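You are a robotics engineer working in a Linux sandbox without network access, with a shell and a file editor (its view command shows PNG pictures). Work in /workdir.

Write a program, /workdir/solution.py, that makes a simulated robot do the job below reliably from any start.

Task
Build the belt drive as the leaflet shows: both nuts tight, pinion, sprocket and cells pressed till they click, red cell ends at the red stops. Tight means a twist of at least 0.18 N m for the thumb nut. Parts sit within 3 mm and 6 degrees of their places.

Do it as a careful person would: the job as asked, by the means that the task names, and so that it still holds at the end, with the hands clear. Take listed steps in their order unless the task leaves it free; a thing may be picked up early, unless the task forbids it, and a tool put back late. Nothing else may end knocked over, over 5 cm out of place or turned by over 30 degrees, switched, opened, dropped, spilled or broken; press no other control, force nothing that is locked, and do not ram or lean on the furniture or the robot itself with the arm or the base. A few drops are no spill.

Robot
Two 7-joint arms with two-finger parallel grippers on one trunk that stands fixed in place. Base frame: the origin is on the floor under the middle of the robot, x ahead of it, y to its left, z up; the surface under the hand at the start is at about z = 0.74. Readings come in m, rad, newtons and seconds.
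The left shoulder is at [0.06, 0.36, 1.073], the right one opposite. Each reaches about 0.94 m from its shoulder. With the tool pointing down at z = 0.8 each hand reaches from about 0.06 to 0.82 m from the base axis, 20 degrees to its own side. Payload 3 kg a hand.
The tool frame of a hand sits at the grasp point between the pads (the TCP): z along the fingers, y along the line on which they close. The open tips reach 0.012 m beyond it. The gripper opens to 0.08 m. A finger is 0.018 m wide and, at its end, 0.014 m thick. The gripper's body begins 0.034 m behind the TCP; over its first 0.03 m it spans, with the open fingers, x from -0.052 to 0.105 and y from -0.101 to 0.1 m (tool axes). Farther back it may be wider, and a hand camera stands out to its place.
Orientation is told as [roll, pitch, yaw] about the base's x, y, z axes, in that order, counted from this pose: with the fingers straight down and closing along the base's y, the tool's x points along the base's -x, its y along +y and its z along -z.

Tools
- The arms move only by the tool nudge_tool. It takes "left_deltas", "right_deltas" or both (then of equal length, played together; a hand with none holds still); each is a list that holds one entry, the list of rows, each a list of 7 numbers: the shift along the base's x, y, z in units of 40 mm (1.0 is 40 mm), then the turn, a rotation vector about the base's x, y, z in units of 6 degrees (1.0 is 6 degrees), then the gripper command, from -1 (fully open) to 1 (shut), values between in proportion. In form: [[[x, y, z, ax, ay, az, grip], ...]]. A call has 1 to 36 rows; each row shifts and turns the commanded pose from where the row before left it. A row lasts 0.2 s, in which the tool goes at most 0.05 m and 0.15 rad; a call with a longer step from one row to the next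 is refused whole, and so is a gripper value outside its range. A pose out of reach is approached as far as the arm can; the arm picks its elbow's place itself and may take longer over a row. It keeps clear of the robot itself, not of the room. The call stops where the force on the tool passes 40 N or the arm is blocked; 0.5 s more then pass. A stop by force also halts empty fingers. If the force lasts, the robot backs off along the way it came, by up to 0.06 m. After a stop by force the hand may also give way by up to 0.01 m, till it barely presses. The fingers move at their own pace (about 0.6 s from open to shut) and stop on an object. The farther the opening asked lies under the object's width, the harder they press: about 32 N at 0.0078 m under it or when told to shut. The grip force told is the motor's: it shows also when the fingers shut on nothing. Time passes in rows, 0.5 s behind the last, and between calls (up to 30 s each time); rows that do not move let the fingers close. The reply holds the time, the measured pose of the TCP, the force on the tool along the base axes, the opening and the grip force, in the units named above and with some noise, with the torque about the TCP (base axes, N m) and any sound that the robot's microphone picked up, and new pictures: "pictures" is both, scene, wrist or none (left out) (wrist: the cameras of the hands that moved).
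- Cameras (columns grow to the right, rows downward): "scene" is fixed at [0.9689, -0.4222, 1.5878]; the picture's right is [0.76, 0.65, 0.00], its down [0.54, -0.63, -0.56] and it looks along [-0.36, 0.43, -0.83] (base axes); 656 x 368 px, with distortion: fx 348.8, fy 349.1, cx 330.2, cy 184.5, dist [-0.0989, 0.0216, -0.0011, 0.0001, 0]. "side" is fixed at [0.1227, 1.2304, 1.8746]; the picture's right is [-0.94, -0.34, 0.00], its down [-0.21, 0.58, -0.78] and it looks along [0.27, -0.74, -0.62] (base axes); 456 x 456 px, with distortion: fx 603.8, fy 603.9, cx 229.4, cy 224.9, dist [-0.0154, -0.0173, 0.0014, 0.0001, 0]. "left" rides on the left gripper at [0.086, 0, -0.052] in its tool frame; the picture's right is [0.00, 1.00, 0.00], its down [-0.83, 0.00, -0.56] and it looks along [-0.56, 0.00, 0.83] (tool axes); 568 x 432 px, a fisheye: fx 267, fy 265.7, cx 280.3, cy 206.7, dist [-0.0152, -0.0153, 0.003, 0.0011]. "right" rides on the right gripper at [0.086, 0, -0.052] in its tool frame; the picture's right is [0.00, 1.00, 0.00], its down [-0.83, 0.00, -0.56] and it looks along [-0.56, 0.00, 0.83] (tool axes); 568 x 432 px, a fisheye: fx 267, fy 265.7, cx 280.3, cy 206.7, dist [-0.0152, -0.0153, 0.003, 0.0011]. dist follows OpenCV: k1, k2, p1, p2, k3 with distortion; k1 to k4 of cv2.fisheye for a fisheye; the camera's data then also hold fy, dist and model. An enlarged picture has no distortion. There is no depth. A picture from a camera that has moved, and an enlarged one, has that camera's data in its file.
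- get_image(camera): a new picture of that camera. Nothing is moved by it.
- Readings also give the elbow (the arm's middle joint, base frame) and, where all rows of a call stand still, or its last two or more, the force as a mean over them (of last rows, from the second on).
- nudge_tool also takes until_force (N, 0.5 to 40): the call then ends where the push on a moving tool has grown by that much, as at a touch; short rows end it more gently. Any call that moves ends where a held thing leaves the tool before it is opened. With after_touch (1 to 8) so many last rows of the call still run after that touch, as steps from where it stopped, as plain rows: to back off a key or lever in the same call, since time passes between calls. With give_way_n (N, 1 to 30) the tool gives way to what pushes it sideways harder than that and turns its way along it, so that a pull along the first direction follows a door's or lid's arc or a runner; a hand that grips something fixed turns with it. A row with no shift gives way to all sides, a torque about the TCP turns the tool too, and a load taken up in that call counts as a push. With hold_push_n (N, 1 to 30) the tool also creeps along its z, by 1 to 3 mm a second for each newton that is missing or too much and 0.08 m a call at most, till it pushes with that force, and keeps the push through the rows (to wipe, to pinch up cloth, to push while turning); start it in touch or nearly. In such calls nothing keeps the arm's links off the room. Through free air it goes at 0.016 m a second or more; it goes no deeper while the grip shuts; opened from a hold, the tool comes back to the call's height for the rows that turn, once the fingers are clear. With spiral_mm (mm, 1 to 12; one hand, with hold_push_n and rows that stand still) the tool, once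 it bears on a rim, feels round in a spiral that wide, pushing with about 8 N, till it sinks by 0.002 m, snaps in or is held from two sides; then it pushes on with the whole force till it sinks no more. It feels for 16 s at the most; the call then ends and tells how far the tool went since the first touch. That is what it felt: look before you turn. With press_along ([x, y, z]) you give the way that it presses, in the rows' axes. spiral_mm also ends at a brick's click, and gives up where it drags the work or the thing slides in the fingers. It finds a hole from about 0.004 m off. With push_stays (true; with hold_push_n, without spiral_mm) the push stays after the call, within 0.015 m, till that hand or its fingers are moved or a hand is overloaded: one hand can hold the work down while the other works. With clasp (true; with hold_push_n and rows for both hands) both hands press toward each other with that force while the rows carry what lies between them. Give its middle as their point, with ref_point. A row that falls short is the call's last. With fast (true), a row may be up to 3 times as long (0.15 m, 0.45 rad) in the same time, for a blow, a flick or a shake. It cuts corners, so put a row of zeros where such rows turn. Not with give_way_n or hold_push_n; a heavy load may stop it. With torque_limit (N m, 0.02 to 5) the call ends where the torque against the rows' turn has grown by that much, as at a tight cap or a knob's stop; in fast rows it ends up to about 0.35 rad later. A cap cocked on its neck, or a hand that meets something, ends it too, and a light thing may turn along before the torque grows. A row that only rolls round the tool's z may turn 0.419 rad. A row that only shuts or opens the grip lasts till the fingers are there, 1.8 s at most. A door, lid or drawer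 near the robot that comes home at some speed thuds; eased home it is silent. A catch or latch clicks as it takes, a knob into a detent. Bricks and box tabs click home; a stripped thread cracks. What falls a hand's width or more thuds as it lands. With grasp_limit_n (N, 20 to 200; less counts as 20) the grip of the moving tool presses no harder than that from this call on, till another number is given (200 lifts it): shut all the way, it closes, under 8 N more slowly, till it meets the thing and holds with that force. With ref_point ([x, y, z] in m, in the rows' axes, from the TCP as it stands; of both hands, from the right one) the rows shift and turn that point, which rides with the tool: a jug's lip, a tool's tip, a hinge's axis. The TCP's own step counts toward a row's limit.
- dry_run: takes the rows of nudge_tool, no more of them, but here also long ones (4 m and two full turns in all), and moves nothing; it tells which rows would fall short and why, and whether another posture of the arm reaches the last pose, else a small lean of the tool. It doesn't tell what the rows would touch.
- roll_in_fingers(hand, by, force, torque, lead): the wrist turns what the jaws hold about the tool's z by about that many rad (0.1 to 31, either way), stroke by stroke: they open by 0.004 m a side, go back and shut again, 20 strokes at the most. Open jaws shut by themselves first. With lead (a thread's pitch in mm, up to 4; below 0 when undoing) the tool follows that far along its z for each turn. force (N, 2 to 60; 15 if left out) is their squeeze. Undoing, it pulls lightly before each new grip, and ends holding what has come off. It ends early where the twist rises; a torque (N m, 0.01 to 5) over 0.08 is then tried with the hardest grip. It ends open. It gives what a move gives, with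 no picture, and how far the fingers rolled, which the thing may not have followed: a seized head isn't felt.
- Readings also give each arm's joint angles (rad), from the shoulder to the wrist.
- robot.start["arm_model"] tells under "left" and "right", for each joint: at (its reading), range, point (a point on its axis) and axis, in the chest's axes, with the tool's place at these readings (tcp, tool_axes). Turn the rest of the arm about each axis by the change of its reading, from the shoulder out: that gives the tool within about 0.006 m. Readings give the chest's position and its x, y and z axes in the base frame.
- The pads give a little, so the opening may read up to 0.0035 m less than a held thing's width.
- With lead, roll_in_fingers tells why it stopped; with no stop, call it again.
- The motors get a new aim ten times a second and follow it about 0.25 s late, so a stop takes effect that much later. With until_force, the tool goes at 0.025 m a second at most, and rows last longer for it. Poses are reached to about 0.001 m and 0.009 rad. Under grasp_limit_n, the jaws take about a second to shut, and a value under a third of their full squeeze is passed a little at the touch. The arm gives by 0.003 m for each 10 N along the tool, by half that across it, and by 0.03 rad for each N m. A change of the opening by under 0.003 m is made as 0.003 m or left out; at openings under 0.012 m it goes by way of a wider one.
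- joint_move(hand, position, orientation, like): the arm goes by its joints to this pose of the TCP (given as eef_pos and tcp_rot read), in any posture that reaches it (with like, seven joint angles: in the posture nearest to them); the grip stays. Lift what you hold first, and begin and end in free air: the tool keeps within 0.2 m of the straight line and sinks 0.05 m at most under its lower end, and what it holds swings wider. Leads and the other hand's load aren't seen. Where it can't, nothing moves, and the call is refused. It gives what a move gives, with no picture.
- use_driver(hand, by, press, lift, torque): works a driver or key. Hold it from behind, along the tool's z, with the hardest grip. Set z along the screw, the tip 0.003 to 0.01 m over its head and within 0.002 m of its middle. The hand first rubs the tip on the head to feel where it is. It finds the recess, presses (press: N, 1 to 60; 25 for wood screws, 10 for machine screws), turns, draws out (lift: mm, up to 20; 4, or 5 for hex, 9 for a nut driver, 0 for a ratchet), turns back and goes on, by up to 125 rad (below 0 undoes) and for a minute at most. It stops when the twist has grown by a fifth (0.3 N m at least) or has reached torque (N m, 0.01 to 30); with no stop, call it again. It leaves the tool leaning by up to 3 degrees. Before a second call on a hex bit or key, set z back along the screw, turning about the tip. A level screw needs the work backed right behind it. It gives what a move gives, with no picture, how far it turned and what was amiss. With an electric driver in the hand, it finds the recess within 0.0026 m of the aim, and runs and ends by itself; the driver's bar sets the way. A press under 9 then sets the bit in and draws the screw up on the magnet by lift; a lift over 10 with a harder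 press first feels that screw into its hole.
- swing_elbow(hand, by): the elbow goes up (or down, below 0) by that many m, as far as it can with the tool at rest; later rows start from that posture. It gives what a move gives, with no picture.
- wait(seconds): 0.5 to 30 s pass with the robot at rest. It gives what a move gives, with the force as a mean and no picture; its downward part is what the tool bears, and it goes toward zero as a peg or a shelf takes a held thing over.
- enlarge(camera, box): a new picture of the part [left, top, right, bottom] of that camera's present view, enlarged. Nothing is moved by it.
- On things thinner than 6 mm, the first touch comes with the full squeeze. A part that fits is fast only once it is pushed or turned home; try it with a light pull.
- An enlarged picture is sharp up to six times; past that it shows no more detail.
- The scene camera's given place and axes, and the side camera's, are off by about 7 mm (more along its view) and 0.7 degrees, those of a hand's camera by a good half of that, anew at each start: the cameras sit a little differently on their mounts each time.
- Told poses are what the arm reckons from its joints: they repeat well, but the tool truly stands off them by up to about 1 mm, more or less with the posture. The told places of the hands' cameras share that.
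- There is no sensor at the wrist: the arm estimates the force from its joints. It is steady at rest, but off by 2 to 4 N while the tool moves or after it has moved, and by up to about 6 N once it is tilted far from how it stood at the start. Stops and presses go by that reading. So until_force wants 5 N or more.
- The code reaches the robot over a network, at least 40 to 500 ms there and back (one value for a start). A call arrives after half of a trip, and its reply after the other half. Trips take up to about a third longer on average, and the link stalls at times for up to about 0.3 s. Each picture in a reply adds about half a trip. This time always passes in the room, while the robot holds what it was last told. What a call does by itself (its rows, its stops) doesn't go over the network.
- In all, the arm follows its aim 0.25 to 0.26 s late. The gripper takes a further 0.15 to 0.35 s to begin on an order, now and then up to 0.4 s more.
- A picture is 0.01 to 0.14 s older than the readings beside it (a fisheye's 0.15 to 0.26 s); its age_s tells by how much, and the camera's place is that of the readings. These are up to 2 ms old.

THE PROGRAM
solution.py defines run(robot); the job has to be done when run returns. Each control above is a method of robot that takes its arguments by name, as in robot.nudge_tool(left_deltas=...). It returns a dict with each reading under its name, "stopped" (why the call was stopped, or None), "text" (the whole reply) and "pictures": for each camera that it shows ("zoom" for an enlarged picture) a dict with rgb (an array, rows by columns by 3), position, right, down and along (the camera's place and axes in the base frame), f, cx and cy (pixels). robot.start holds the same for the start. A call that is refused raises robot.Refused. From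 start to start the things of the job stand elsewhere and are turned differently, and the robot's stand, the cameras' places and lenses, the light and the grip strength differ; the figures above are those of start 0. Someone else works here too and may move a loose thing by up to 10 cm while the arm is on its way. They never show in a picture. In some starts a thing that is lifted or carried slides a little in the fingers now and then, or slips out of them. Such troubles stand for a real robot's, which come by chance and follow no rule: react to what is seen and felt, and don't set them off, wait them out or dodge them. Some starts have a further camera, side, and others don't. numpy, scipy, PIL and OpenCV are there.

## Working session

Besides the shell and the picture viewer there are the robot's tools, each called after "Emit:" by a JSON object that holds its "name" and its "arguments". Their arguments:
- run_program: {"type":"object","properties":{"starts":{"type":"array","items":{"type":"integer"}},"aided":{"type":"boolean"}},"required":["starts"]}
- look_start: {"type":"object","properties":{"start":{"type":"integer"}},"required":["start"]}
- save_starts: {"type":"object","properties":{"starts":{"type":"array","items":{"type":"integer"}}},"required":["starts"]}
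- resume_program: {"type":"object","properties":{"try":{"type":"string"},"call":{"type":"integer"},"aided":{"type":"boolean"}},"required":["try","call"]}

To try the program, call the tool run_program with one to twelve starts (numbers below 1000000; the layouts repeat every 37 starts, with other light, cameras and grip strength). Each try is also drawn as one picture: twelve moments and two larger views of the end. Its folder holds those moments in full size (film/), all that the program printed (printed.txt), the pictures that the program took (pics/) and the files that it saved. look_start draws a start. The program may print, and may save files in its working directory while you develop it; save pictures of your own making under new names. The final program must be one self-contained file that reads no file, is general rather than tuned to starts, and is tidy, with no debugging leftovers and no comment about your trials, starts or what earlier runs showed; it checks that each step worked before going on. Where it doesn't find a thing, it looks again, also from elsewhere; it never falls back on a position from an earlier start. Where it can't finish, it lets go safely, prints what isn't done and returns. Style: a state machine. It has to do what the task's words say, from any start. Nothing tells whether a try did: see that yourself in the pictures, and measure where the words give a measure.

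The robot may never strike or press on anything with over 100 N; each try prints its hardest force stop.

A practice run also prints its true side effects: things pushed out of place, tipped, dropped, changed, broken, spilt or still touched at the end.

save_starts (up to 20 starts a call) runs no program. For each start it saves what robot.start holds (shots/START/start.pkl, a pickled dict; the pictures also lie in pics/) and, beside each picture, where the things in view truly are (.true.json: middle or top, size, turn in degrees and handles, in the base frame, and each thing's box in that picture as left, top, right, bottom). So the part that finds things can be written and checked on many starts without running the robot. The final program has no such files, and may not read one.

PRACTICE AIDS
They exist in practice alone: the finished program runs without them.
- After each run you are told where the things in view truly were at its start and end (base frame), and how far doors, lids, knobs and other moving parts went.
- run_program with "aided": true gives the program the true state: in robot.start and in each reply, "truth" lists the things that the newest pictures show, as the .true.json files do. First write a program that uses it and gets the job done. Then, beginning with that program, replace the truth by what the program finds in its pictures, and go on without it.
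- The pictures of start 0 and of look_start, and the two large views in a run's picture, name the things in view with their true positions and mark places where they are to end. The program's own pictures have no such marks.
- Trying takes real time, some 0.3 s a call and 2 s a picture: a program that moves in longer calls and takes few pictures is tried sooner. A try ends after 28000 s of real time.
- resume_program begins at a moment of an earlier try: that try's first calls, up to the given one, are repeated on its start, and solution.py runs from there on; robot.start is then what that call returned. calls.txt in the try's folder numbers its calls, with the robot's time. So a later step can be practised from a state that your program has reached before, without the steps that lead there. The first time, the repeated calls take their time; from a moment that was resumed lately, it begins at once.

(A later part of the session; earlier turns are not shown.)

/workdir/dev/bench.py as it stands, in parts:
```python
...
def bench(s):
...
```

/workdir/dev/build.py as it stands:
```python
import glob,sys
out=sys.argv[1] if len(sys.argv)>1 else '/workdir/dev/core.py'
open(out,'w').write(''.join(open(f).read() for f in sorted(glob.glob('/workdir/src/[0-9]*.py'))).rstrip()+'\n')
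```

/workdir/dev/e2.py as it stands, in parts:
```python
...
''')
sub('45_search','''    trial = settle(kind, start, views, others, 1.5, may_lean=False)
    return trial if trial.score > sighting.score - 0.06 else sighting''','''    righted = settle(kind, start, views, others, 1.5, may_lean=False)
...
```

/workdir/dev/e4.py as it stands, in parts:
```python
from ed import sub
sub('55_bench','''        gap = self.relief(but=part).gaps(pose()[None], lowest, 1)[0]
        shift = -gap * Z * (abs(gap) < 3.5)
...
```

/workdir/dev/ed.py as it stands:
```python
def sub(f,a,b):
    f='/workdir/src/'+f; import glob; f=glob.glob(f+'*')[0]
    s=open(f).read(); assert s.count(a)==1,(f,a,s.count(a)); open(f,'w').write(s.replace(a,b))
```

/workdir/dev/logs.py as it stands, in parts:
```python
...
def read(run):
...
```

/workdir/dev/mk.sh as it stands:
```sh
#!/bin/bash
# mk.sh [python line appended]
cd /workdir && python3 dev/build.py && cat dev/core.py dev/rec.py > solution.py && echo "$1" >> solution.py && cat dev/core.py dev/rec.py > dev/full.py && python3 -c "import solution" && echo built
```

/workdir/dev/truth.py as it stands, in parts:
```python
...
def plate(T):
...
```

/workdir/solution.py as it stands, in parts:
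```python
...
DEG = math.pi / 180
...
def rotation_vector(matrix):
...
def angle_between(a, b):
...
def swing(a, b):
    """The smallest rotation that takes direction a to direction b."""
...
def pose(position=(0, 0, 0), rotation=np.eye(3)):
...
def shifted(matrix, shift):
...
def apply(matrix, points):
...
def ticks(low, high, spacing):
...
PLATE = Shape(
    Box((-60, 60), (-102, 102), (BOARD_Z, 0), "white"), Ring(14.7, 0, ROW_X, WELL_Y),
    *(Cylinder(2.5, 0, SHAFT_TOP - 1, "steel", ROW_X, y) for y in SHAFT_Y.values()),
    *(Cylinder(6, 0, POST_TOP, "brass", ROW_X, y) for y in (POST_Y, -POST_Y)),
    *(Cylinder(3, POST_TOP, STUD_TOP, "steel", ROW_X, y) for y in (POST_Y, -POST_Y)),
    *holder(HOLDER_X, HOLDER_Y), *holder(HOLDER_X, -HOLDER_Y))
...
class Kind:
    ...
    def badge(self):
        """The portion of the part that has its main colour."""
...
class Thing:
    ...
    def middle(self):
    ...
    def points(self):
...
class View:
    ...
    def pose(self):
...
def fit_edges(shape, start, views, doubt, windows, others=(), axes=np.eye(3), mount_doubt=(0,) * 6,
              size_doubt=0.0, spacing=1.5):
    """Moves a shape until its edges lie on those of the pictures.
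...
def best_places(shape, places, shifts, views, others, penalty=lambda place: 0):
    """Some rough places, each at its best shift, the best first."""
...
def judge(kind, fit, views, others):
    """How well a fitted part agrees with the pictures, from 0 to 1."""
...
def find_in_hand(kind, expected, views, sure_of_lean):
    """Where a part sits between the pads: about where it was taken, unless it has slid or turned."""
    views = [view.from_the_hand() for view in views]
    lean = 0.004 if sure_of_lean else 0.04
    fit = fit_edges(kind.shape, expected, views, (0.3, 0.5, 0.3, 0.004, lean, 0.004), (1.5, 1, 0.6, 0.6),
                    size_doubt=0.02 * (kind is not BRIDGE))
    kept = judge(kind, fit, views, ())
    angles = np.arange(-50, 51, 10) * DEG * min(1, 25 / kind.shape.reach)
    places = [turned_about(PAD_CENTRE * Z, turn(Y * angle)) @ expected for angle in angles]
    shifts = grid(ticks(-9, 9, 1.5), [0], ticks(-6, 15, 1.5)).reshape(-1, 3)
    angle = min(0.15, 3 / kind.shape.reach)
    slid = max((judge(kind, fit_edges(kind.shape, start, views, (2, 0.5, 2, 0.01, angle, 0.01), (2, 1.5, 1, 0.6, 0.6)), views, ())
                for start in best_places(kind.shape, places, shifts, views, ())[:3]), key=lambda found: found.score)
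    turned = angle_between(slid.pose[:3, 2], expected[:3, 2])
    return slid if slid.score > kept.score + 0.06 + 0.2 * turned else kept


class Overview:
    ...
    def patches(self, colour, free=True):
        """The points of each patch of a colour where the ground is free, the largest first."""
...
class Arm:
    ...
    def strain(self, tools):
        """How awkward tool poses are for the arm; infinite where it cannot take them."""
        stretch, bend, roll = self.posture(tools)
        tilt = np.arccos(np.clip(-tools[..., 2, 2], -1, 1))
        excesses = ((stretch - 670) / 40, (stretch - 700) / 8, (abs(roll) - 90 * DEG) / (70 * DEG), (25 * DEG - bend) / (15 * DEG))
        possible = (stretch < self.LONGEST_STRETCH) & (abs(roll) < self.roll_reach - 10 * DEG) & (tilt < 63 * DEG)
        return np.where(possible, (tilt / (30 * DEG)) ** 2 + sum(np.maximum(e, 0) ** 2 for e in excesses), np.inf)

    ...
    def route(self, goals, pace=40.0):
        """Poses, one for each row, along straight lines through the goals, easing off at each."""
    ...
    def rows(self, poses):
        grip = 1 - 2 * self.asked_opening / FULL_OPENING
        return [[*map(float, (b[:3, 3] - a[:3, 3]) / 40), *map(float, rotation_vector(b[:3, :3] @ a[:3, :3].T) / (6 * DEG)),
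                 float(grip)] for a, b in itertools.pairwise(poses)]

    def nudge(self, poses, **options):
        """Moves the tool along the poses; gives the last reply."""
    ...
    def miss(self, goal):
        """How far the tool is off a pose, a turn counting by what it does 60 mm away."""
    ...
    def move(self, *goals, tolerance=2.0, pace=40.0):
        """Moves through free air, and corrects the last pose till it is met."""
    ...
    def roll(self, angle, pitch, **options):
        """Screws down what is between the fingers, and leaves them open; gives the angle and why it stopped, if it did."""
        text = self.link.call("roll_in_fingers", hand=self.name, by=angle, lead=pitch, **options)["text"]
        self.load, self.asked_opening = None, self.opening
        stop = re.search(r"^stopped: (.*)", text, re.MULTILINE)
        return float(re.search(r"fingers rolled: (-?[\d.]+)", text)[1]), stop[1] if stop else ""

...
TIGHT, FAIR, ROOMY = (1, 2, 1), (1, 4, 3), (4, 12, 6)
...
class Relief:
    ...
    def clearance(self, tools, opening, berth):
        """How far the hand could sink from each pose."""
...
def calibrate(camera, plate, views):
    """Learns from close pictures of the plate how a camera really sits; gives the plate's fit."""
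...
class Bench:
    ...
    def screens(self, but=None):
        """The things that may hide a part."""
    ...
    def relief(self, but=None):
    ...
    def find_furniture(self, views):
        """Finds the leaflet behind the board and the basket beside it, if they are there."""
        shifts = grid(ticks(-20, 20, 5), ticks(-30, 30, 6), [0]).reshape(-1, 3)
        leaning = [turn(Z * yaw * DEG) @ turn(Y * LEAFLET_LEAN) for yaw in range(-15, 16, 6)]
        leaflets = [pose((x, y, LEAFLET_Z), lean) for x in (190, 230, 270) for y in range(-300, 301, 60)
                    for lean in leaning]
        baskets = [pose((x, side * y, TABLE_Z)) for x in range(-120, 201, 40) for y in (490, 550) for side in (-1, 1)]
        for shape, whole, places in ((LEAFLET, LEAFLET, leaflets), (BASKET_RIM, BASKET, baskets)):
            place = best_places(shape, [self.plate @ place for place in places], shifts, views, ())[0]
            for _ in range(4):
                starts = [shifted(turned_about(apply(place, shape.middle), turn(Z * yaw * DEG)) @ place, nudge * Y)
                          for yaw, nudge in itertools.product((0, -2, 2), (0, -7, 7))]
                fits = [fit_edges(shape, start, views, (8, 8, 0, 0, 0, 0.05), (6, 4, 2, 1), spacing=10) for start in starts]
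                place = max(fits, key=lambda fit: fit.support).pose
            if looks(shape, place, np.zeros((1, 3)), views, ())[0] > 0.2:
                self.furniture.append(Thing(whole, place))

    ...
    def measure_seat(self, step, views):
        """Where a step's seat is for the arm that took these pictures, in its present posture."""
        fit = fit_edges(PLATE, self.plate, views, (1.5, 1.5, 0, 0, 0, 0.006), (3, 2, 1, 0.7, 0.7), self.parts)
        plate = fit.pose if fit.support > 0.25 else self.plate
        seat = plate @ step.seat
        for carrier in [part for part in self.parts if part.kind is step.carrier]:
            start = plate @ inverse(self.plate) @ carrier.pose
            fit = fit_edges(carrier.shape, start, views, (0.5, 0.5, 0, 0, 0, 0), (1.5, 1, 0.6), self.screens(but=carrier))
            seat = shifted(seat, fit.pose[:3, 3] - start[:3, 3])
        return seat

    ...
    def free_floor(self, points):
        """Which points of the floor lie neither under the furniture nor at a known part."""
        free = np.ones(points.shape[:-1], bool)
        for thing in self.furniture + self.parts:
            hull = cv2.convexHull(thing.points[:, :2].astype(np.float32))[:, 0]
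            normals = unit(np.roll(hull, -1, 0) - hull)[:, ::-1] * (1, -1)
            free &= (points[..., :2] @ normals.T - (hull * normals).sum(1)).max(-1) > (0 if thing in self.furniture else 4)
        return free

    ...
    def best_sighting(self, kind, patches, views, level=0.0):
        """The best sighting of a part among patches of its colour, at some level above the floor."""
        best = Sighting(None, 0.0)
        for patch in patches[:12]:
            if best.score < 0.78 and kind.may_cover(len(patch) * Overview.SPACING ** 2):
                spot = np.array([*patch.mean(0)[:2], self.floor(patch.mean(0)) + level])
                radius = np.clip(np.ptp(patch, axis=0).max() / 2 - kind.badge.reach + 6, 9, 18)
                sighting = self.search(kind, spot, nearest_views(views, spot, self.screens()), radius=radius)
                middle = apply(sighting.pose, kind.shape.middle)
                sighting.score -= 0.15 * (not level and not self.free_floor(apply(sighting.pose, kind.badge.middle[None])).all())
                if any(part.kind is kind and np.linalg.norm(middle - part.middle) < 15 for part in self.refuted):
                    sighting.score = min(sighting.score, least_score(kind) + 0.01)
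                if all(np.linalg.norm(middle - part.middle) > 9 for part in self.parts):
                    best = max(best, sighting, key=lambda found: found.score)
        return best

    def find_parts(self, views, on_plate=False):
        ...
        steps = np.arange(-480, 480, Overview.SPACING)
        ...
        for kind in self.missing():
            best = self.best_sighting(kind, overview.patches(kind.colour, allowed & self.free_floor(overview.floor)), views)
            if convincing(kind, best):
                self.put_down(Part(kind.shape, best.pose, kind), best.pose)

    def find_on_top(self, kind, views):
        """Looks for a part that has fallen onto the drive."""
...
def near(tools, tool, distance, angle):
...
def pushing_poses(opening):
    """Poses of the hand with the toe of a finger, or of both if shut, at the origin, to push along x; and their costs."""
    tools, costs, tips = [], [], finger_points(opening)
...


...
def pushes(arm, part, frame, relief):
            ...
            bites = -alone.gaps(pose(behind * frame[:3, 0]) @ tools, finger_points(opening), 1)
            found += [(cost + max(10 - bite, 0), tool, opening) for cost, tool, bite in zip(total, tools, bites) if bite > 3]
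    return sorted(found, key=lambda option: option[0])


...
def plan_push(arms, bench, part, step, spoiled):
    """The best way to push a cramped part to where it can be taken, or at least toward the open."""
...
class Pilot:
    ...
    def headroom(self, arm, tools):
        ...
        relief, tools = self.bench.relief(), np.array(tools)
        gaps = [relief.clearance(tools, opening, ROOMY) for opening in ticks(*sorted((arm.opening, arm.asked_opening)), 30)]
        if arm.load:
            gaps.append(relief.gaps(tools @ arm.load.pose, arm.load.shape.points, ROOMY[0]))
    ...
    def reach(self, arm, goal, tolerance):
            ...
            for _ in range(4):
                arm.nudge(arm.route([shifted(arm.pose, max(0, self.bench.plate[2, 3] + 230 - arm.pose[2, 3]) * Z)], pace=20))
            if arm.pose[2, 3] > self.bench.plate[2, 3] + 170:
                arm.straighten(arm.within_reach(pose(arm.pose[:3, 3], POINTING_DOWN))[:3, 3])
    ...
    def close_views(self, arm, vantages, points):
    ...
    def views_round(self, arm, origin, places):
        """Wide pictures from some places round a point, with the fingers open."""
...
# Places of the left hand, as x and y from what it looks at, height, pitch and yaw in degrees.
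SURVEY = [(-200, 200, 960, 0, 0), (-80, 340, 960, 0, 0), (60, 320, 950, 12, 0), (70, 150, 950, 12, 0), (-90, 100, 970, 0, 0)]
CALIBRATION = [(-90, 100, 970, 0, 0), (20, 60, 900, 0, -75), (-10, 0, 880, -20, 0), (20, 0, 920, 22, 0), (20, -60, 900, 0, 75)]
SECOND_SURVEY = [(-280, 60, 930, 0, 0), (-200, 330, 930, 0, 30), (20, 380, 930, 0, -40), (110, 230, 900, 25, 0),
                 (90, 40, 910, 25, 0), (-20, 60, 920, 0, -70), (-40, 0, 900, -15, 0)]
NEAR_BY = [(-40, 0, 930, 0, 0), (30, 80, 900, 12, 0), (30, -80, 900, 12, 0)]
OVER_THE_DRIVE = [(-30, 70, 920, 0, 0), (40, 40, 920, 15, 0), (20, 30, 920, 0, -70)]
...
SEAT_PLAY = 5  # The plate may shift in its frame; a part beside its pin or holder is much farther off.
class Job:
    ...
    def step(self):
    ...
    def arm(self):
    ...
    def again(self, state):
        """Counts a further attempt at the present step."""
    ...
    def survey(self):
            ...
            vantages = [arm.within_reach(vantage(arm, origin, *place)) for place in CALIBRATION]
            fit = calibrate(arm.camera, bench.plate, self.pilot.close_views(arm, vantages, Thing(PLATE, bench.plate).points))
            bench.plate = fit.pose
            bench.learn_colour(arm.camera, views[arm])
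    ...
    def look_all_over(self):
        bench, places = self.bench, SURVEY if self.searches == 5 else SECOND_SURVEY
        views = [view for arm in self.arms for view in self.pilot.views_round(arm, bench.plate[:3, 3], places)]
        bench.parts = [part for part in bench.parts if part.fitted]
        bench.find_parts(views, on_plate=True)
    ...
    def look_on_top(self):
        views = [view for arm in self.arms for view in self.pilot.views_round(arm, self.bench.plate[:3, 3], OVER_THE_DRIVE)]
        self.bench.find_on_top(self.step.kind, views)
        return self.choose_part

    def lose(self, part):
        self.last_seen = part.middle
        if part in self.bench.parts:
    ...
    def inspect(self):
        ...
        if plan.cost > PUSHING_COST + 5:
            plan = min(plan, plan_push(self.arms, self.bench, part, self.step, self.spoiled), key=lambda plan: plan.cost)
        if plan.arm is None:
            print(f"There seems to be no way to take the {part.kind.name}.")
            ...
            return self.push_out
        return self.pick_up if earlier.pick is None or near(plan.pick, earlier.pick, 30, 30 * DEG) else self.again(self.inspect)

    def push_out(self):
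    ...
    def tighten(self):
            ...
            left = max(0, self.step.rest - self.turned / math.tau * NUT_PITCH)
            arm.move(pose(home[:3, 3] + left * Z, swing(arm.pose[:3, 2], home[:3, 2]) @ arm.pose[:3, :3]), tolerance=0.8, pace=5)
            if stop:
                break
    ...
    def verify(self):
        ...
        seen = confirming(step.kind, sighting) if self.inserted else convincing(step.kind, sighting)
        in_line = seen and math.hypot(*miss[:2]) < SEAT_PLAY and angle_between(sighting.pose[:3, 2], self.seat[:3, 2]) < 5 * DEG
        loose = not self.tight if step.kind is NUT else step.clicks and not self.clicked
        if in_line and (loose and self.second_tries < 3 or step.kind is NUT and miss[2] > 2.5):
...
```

```bash
cd /workdir/dev; cat > e3.py <<'EOF'
from ed import sub
sub('45_search','''    slid = max((judge(kind, fit_edges(kind.shape, start, views, (2, 0.5, 2, 0.01, angle, 0.01), (2, 1.5, 1, 0.6, 0.6)), views, ())
                for start in best_places(kind.shape, places, shifts, views, ())[:3]), key=lambda found: found.score)
''','''    fits = [fit_edges(kind.shape, start, views, (2, 0.5, 2, 0.01, angle, 0.01), (2, 1.5, 1, 0.6, 0.6))
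            for start in best_places(kind.shape, places, shifts, views, ())[:3]]
    slid = max((judge(kind, fit, views, ()) for fit in fits), key=lambda found: found.score)
''')
sub('50_arm','''        excesses = ((stretch - 670) / 40, (stretch - 700) / 8, (abs(roll) - 90 * DEG) / (70 * DEG), (25 * DEG - bend) / (15 * DEG))
''','''        excesses = ((stretch - 670) / 40, (stretch - 700) / 8, (abs(roll) / DEG - 90) / 70, (25 - bend / DEG) / 15)
''')
sub('50_arm','''        return [[*map(float, (b[:3, 3] - a[:3, 3]) / 40), *map(float, rotation_vector(b[:3, :3] @ a[:3, :3].T) / (6 * DEG)),
                 float(grip)] for a, b in itertools.pairwise(poses)]
''','''        return [np.r_[(b[:3, 3] - a[:3, 3]) / 40, rotation_vector(b[:3, :3] @ a[:3, :3].T) / (6 * DEG), grip].tolist()
                for a, b in itertools.pairwise(poses)]
''')
sub('50_arm','''"""Screws down what is between the fingers, and leaves them open; gives the angle and why it stopped, if it did."""''','''"""Screws down what is between the fingers, and leaves them open; gives the angle and why it stopped."""''')
sub('55_bench','''                fits = [fit_edges(shape, start, views, (8, 8, 0, 0, 0, 0.05), (6, 4, 2, 1), spacing=10) for start in starts]
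''','''                fits = [fit_edges(shape, start, views, (8, 8, 0, 0, 0, 0.05), (6, 4, 2, 1), spacing=10)
                        for start in starts]
''')
sub('55_bench','''            fit = fit_edges(carrier.shape, start, views, (0.5, 0.5, 0, 0, 0, 0), (1.5, 1, 0.6), self.screens(but=carrier))
''','''            others = self.screens(but=carrier)
            fit = fit_edges(carrier.shape, start, views, (0.5, 0.5, 0, 0, 0, 0), (1.5, 1, 0.6), others)
''')
sub('55_bench','''            free &= (points[..., :2] @ normals.T - (hull * normals).sum(1)).max(-1) > (0 if thing in self.furniture else 4)
''','''            distance = (points[..., :2] @ normals.T - (hull * normals).sum(1)).max(-1)
            free &= distance > (0 if thing in self.furniture else 4)
''')
sub('55_bench','''                sighting.score -= 0.15 * (not level and not self.free_floor(apply(sighting.pose, kind.badge.middle[None])).all())
''','''                if not level and not self.free_floor(apply(sighting.pose, kind.badge.middle[None])).all():
                    sighting.score -= 0.15
''')
sub('55_bench','''            best = self.best_sighting(kind, overview.patches(kind.colour, allowed & self.free_floor(overview.floor)), views)
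''','''            patches = overview.patches(kind.colour, allowed & self.free_floor(overview.floor))
            best = self.best_sighting(kind, patches, views)
''')
sub('60_plan','''"""Poses of the hand with the toe of a finger, or of both if shut, at the origin, to push along x; and their costs."""''','''"""Poses for a push along x, with the toe of a finger (of both, if shut) at the origin; and their costs."""''')
sub('60_plan','''            found += [(cost + max(10 - bite, 0), tool, opening) for cost, tool, bite in zip(total, tools, bites) if bite > 3]
''','''            found += [(cost + max(10 - bite, 0), tool, opening)
                      for cost, tool, bite in zip(total, tools, bites) if bite > 3]
''')
sub('65_pilot','''        gaps = [relief.clearance(tools, opening, ROOMY) for opening in ticks(*sorted((arm.opening, arm.asked_opening)), 30)]
''','''        openings = ticks(*sorted((arm.opening, arm.asked_opening)), 30)
        gaps = [relief.clearance(tools, opening, ROOMY) for opening in openings]
''')
sub('65_pilot','''                arm.nudge(arm.route([shifted(arm.pose, max(0, self.bench.plate[2, 3] + 230 - arm.pose[2, 3]) * Z)], pace=20))
''','''                rise = max(0, self.bench.plate[2, 3] + 230 - arm.pose[2, 3])
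                arm.nudge(arm.route([shifted(arm.pose, rise * Z)], pace=20))
''')
sub('70_job','''SURVEY = [(-200, 200, 960, 0, 0), (-80, 340, 960, 0, 0), (60, 320, 950, 12, 0), (70, 150, 950, 12, 0), (-90, 100, 970, 0, 0)]
CALIBRATION = [(-90, 100, 970, 0, 0), (20, 60, 900, 0, -75), (-10, 0, 880, -20, 0), (20, 0, 920, 22, 0), (20, -60, 900, 0, 75)]
''','''SURVEY = [(-200, 200, 960, 0, 0), (-80, 340, 960, 0, 0), (60, 320, 950, 12, 0), (70, 150, 950, 12, 0),
          (-90, 100, 970, 0, 0)]
CALIBRATION = [(-90, 100, 970, 0, 0), (20, 60, 900, 0, -75), (-10, 0, 880, -20, 0), (20, 0, 920, 22, 0),
               (20, -60, 900, 0, 75)]
''')
sub('70_job','''            fit = calibrate(arm.camera, bench.plate, self.pilot.close_views(arm, vantages, Thing(PLATE, bench.plate).points))
''','''            close_ups = self.pilot.close_views(arm, vantages, apply(bench.plate, PLATE.points))
            fit = calibrate(arm.camera, bench.plate, close_ups)
''')
sub('70_job','''        views = [view for arm in self.arms for view in self.pilot.views_round(arm, self.bench.plate[:3, 3], OVER_THE_DRIVE)]
        self.bench.find_on_top(self.step.kind, views)
''','''        self.bench.find_on_top(self.step.kind, self.views_of_both(OVER_THE_DRIVE))
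''')
sub('70_job','''        bench, places = self.bench, SURVEY if self.searches == 5 else SECOND_SURVEY
        views = [view for arm in self.arms for view in self.pilot.views_round(arm, bench.plate[:3, 3], places)]
''','''        bench, views = self.bench, self.views_of_both(SURVEY if self.searches == 5 else SECOND_SURVEY)
''')
sub('70_job','''    def lose(self, part):
''','''    def views_of_both(self, places):
        return [view for arm in self.arms for view in self.pilot.views_round(arm, self.bench.plate[:3, 3], places)]

    def lose(self, part):
''')
sub('70_job','''            plan = min(plan, plan_push(self.arms, self.bench, part, self.step, self.spoiled), key=lambda plan: plan.cost)
''','''            push = plan_push(self.arms, self.bench, part, self.step, self.spoiled)
            plan = push if push.cost < plan.cost else plan
''')
sub('70_job','''        return self.pick_up if earlier.pick is None or near(plan.pick, earlier.pick, 30, 30 * DEG) else self.again(self.inspect)
''','''        if earlier.pick is None or near(plan.pick, earlier.pick, 30, 30 * DEG):
            return self.pick_up
        return self.again(self.inspect)
''')
sub('70_job','''            arm.move(pose(home[:3, 3] + left * Z, swing(arm.pose[:3, 2], home[:3, 2]) @ arm.pose[:3, :3]), tolerance=0.8, pace=5)
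''','''            upright = swing(arm.pose[:3, 2], home[:3, 2]) @ arm.pose[:3, :3]
            arm.move(pose(home[:3, 3] + left * Z, upright), tolerance=0.8, pace=5)
''')
sub('70_job','''        in_line = seen and math.hypot(*miss[:2]) < SEAT_PLAY and angle_between(sighting.pose[:3, 2], self.seat[:3, 2]) < 5 * DEG
''','''        lean = angle_between(sighting.pose[:3, 2], self.seat[:3, 2])
        in_line = seen and math.hypot(*miss[:2]) < SEAT_PLAY and lean < 5 * DEG
''')
EOF
python3 e3.py; cd ..; awk 'length>120{print FILENAME":"FNR": "length}' src/*.py; dev/mk.sh "TWIST=True"; cd dev; timeout 550 python3 smoke.py 14 | tail -3; cd ..; python3 dev/build.py solution.py; cp solution.py dev/final_a.py; python3 -c "import ast;ast.parse(open('solution.py').read())"; tail -5 solution.py
```

```text
built
[552] choose_part t718
[552] finish t718
721.5999999999999 553 16.514163717


def run(robot):
    job = Job(robot)
    job.run(job.find_plate)
```

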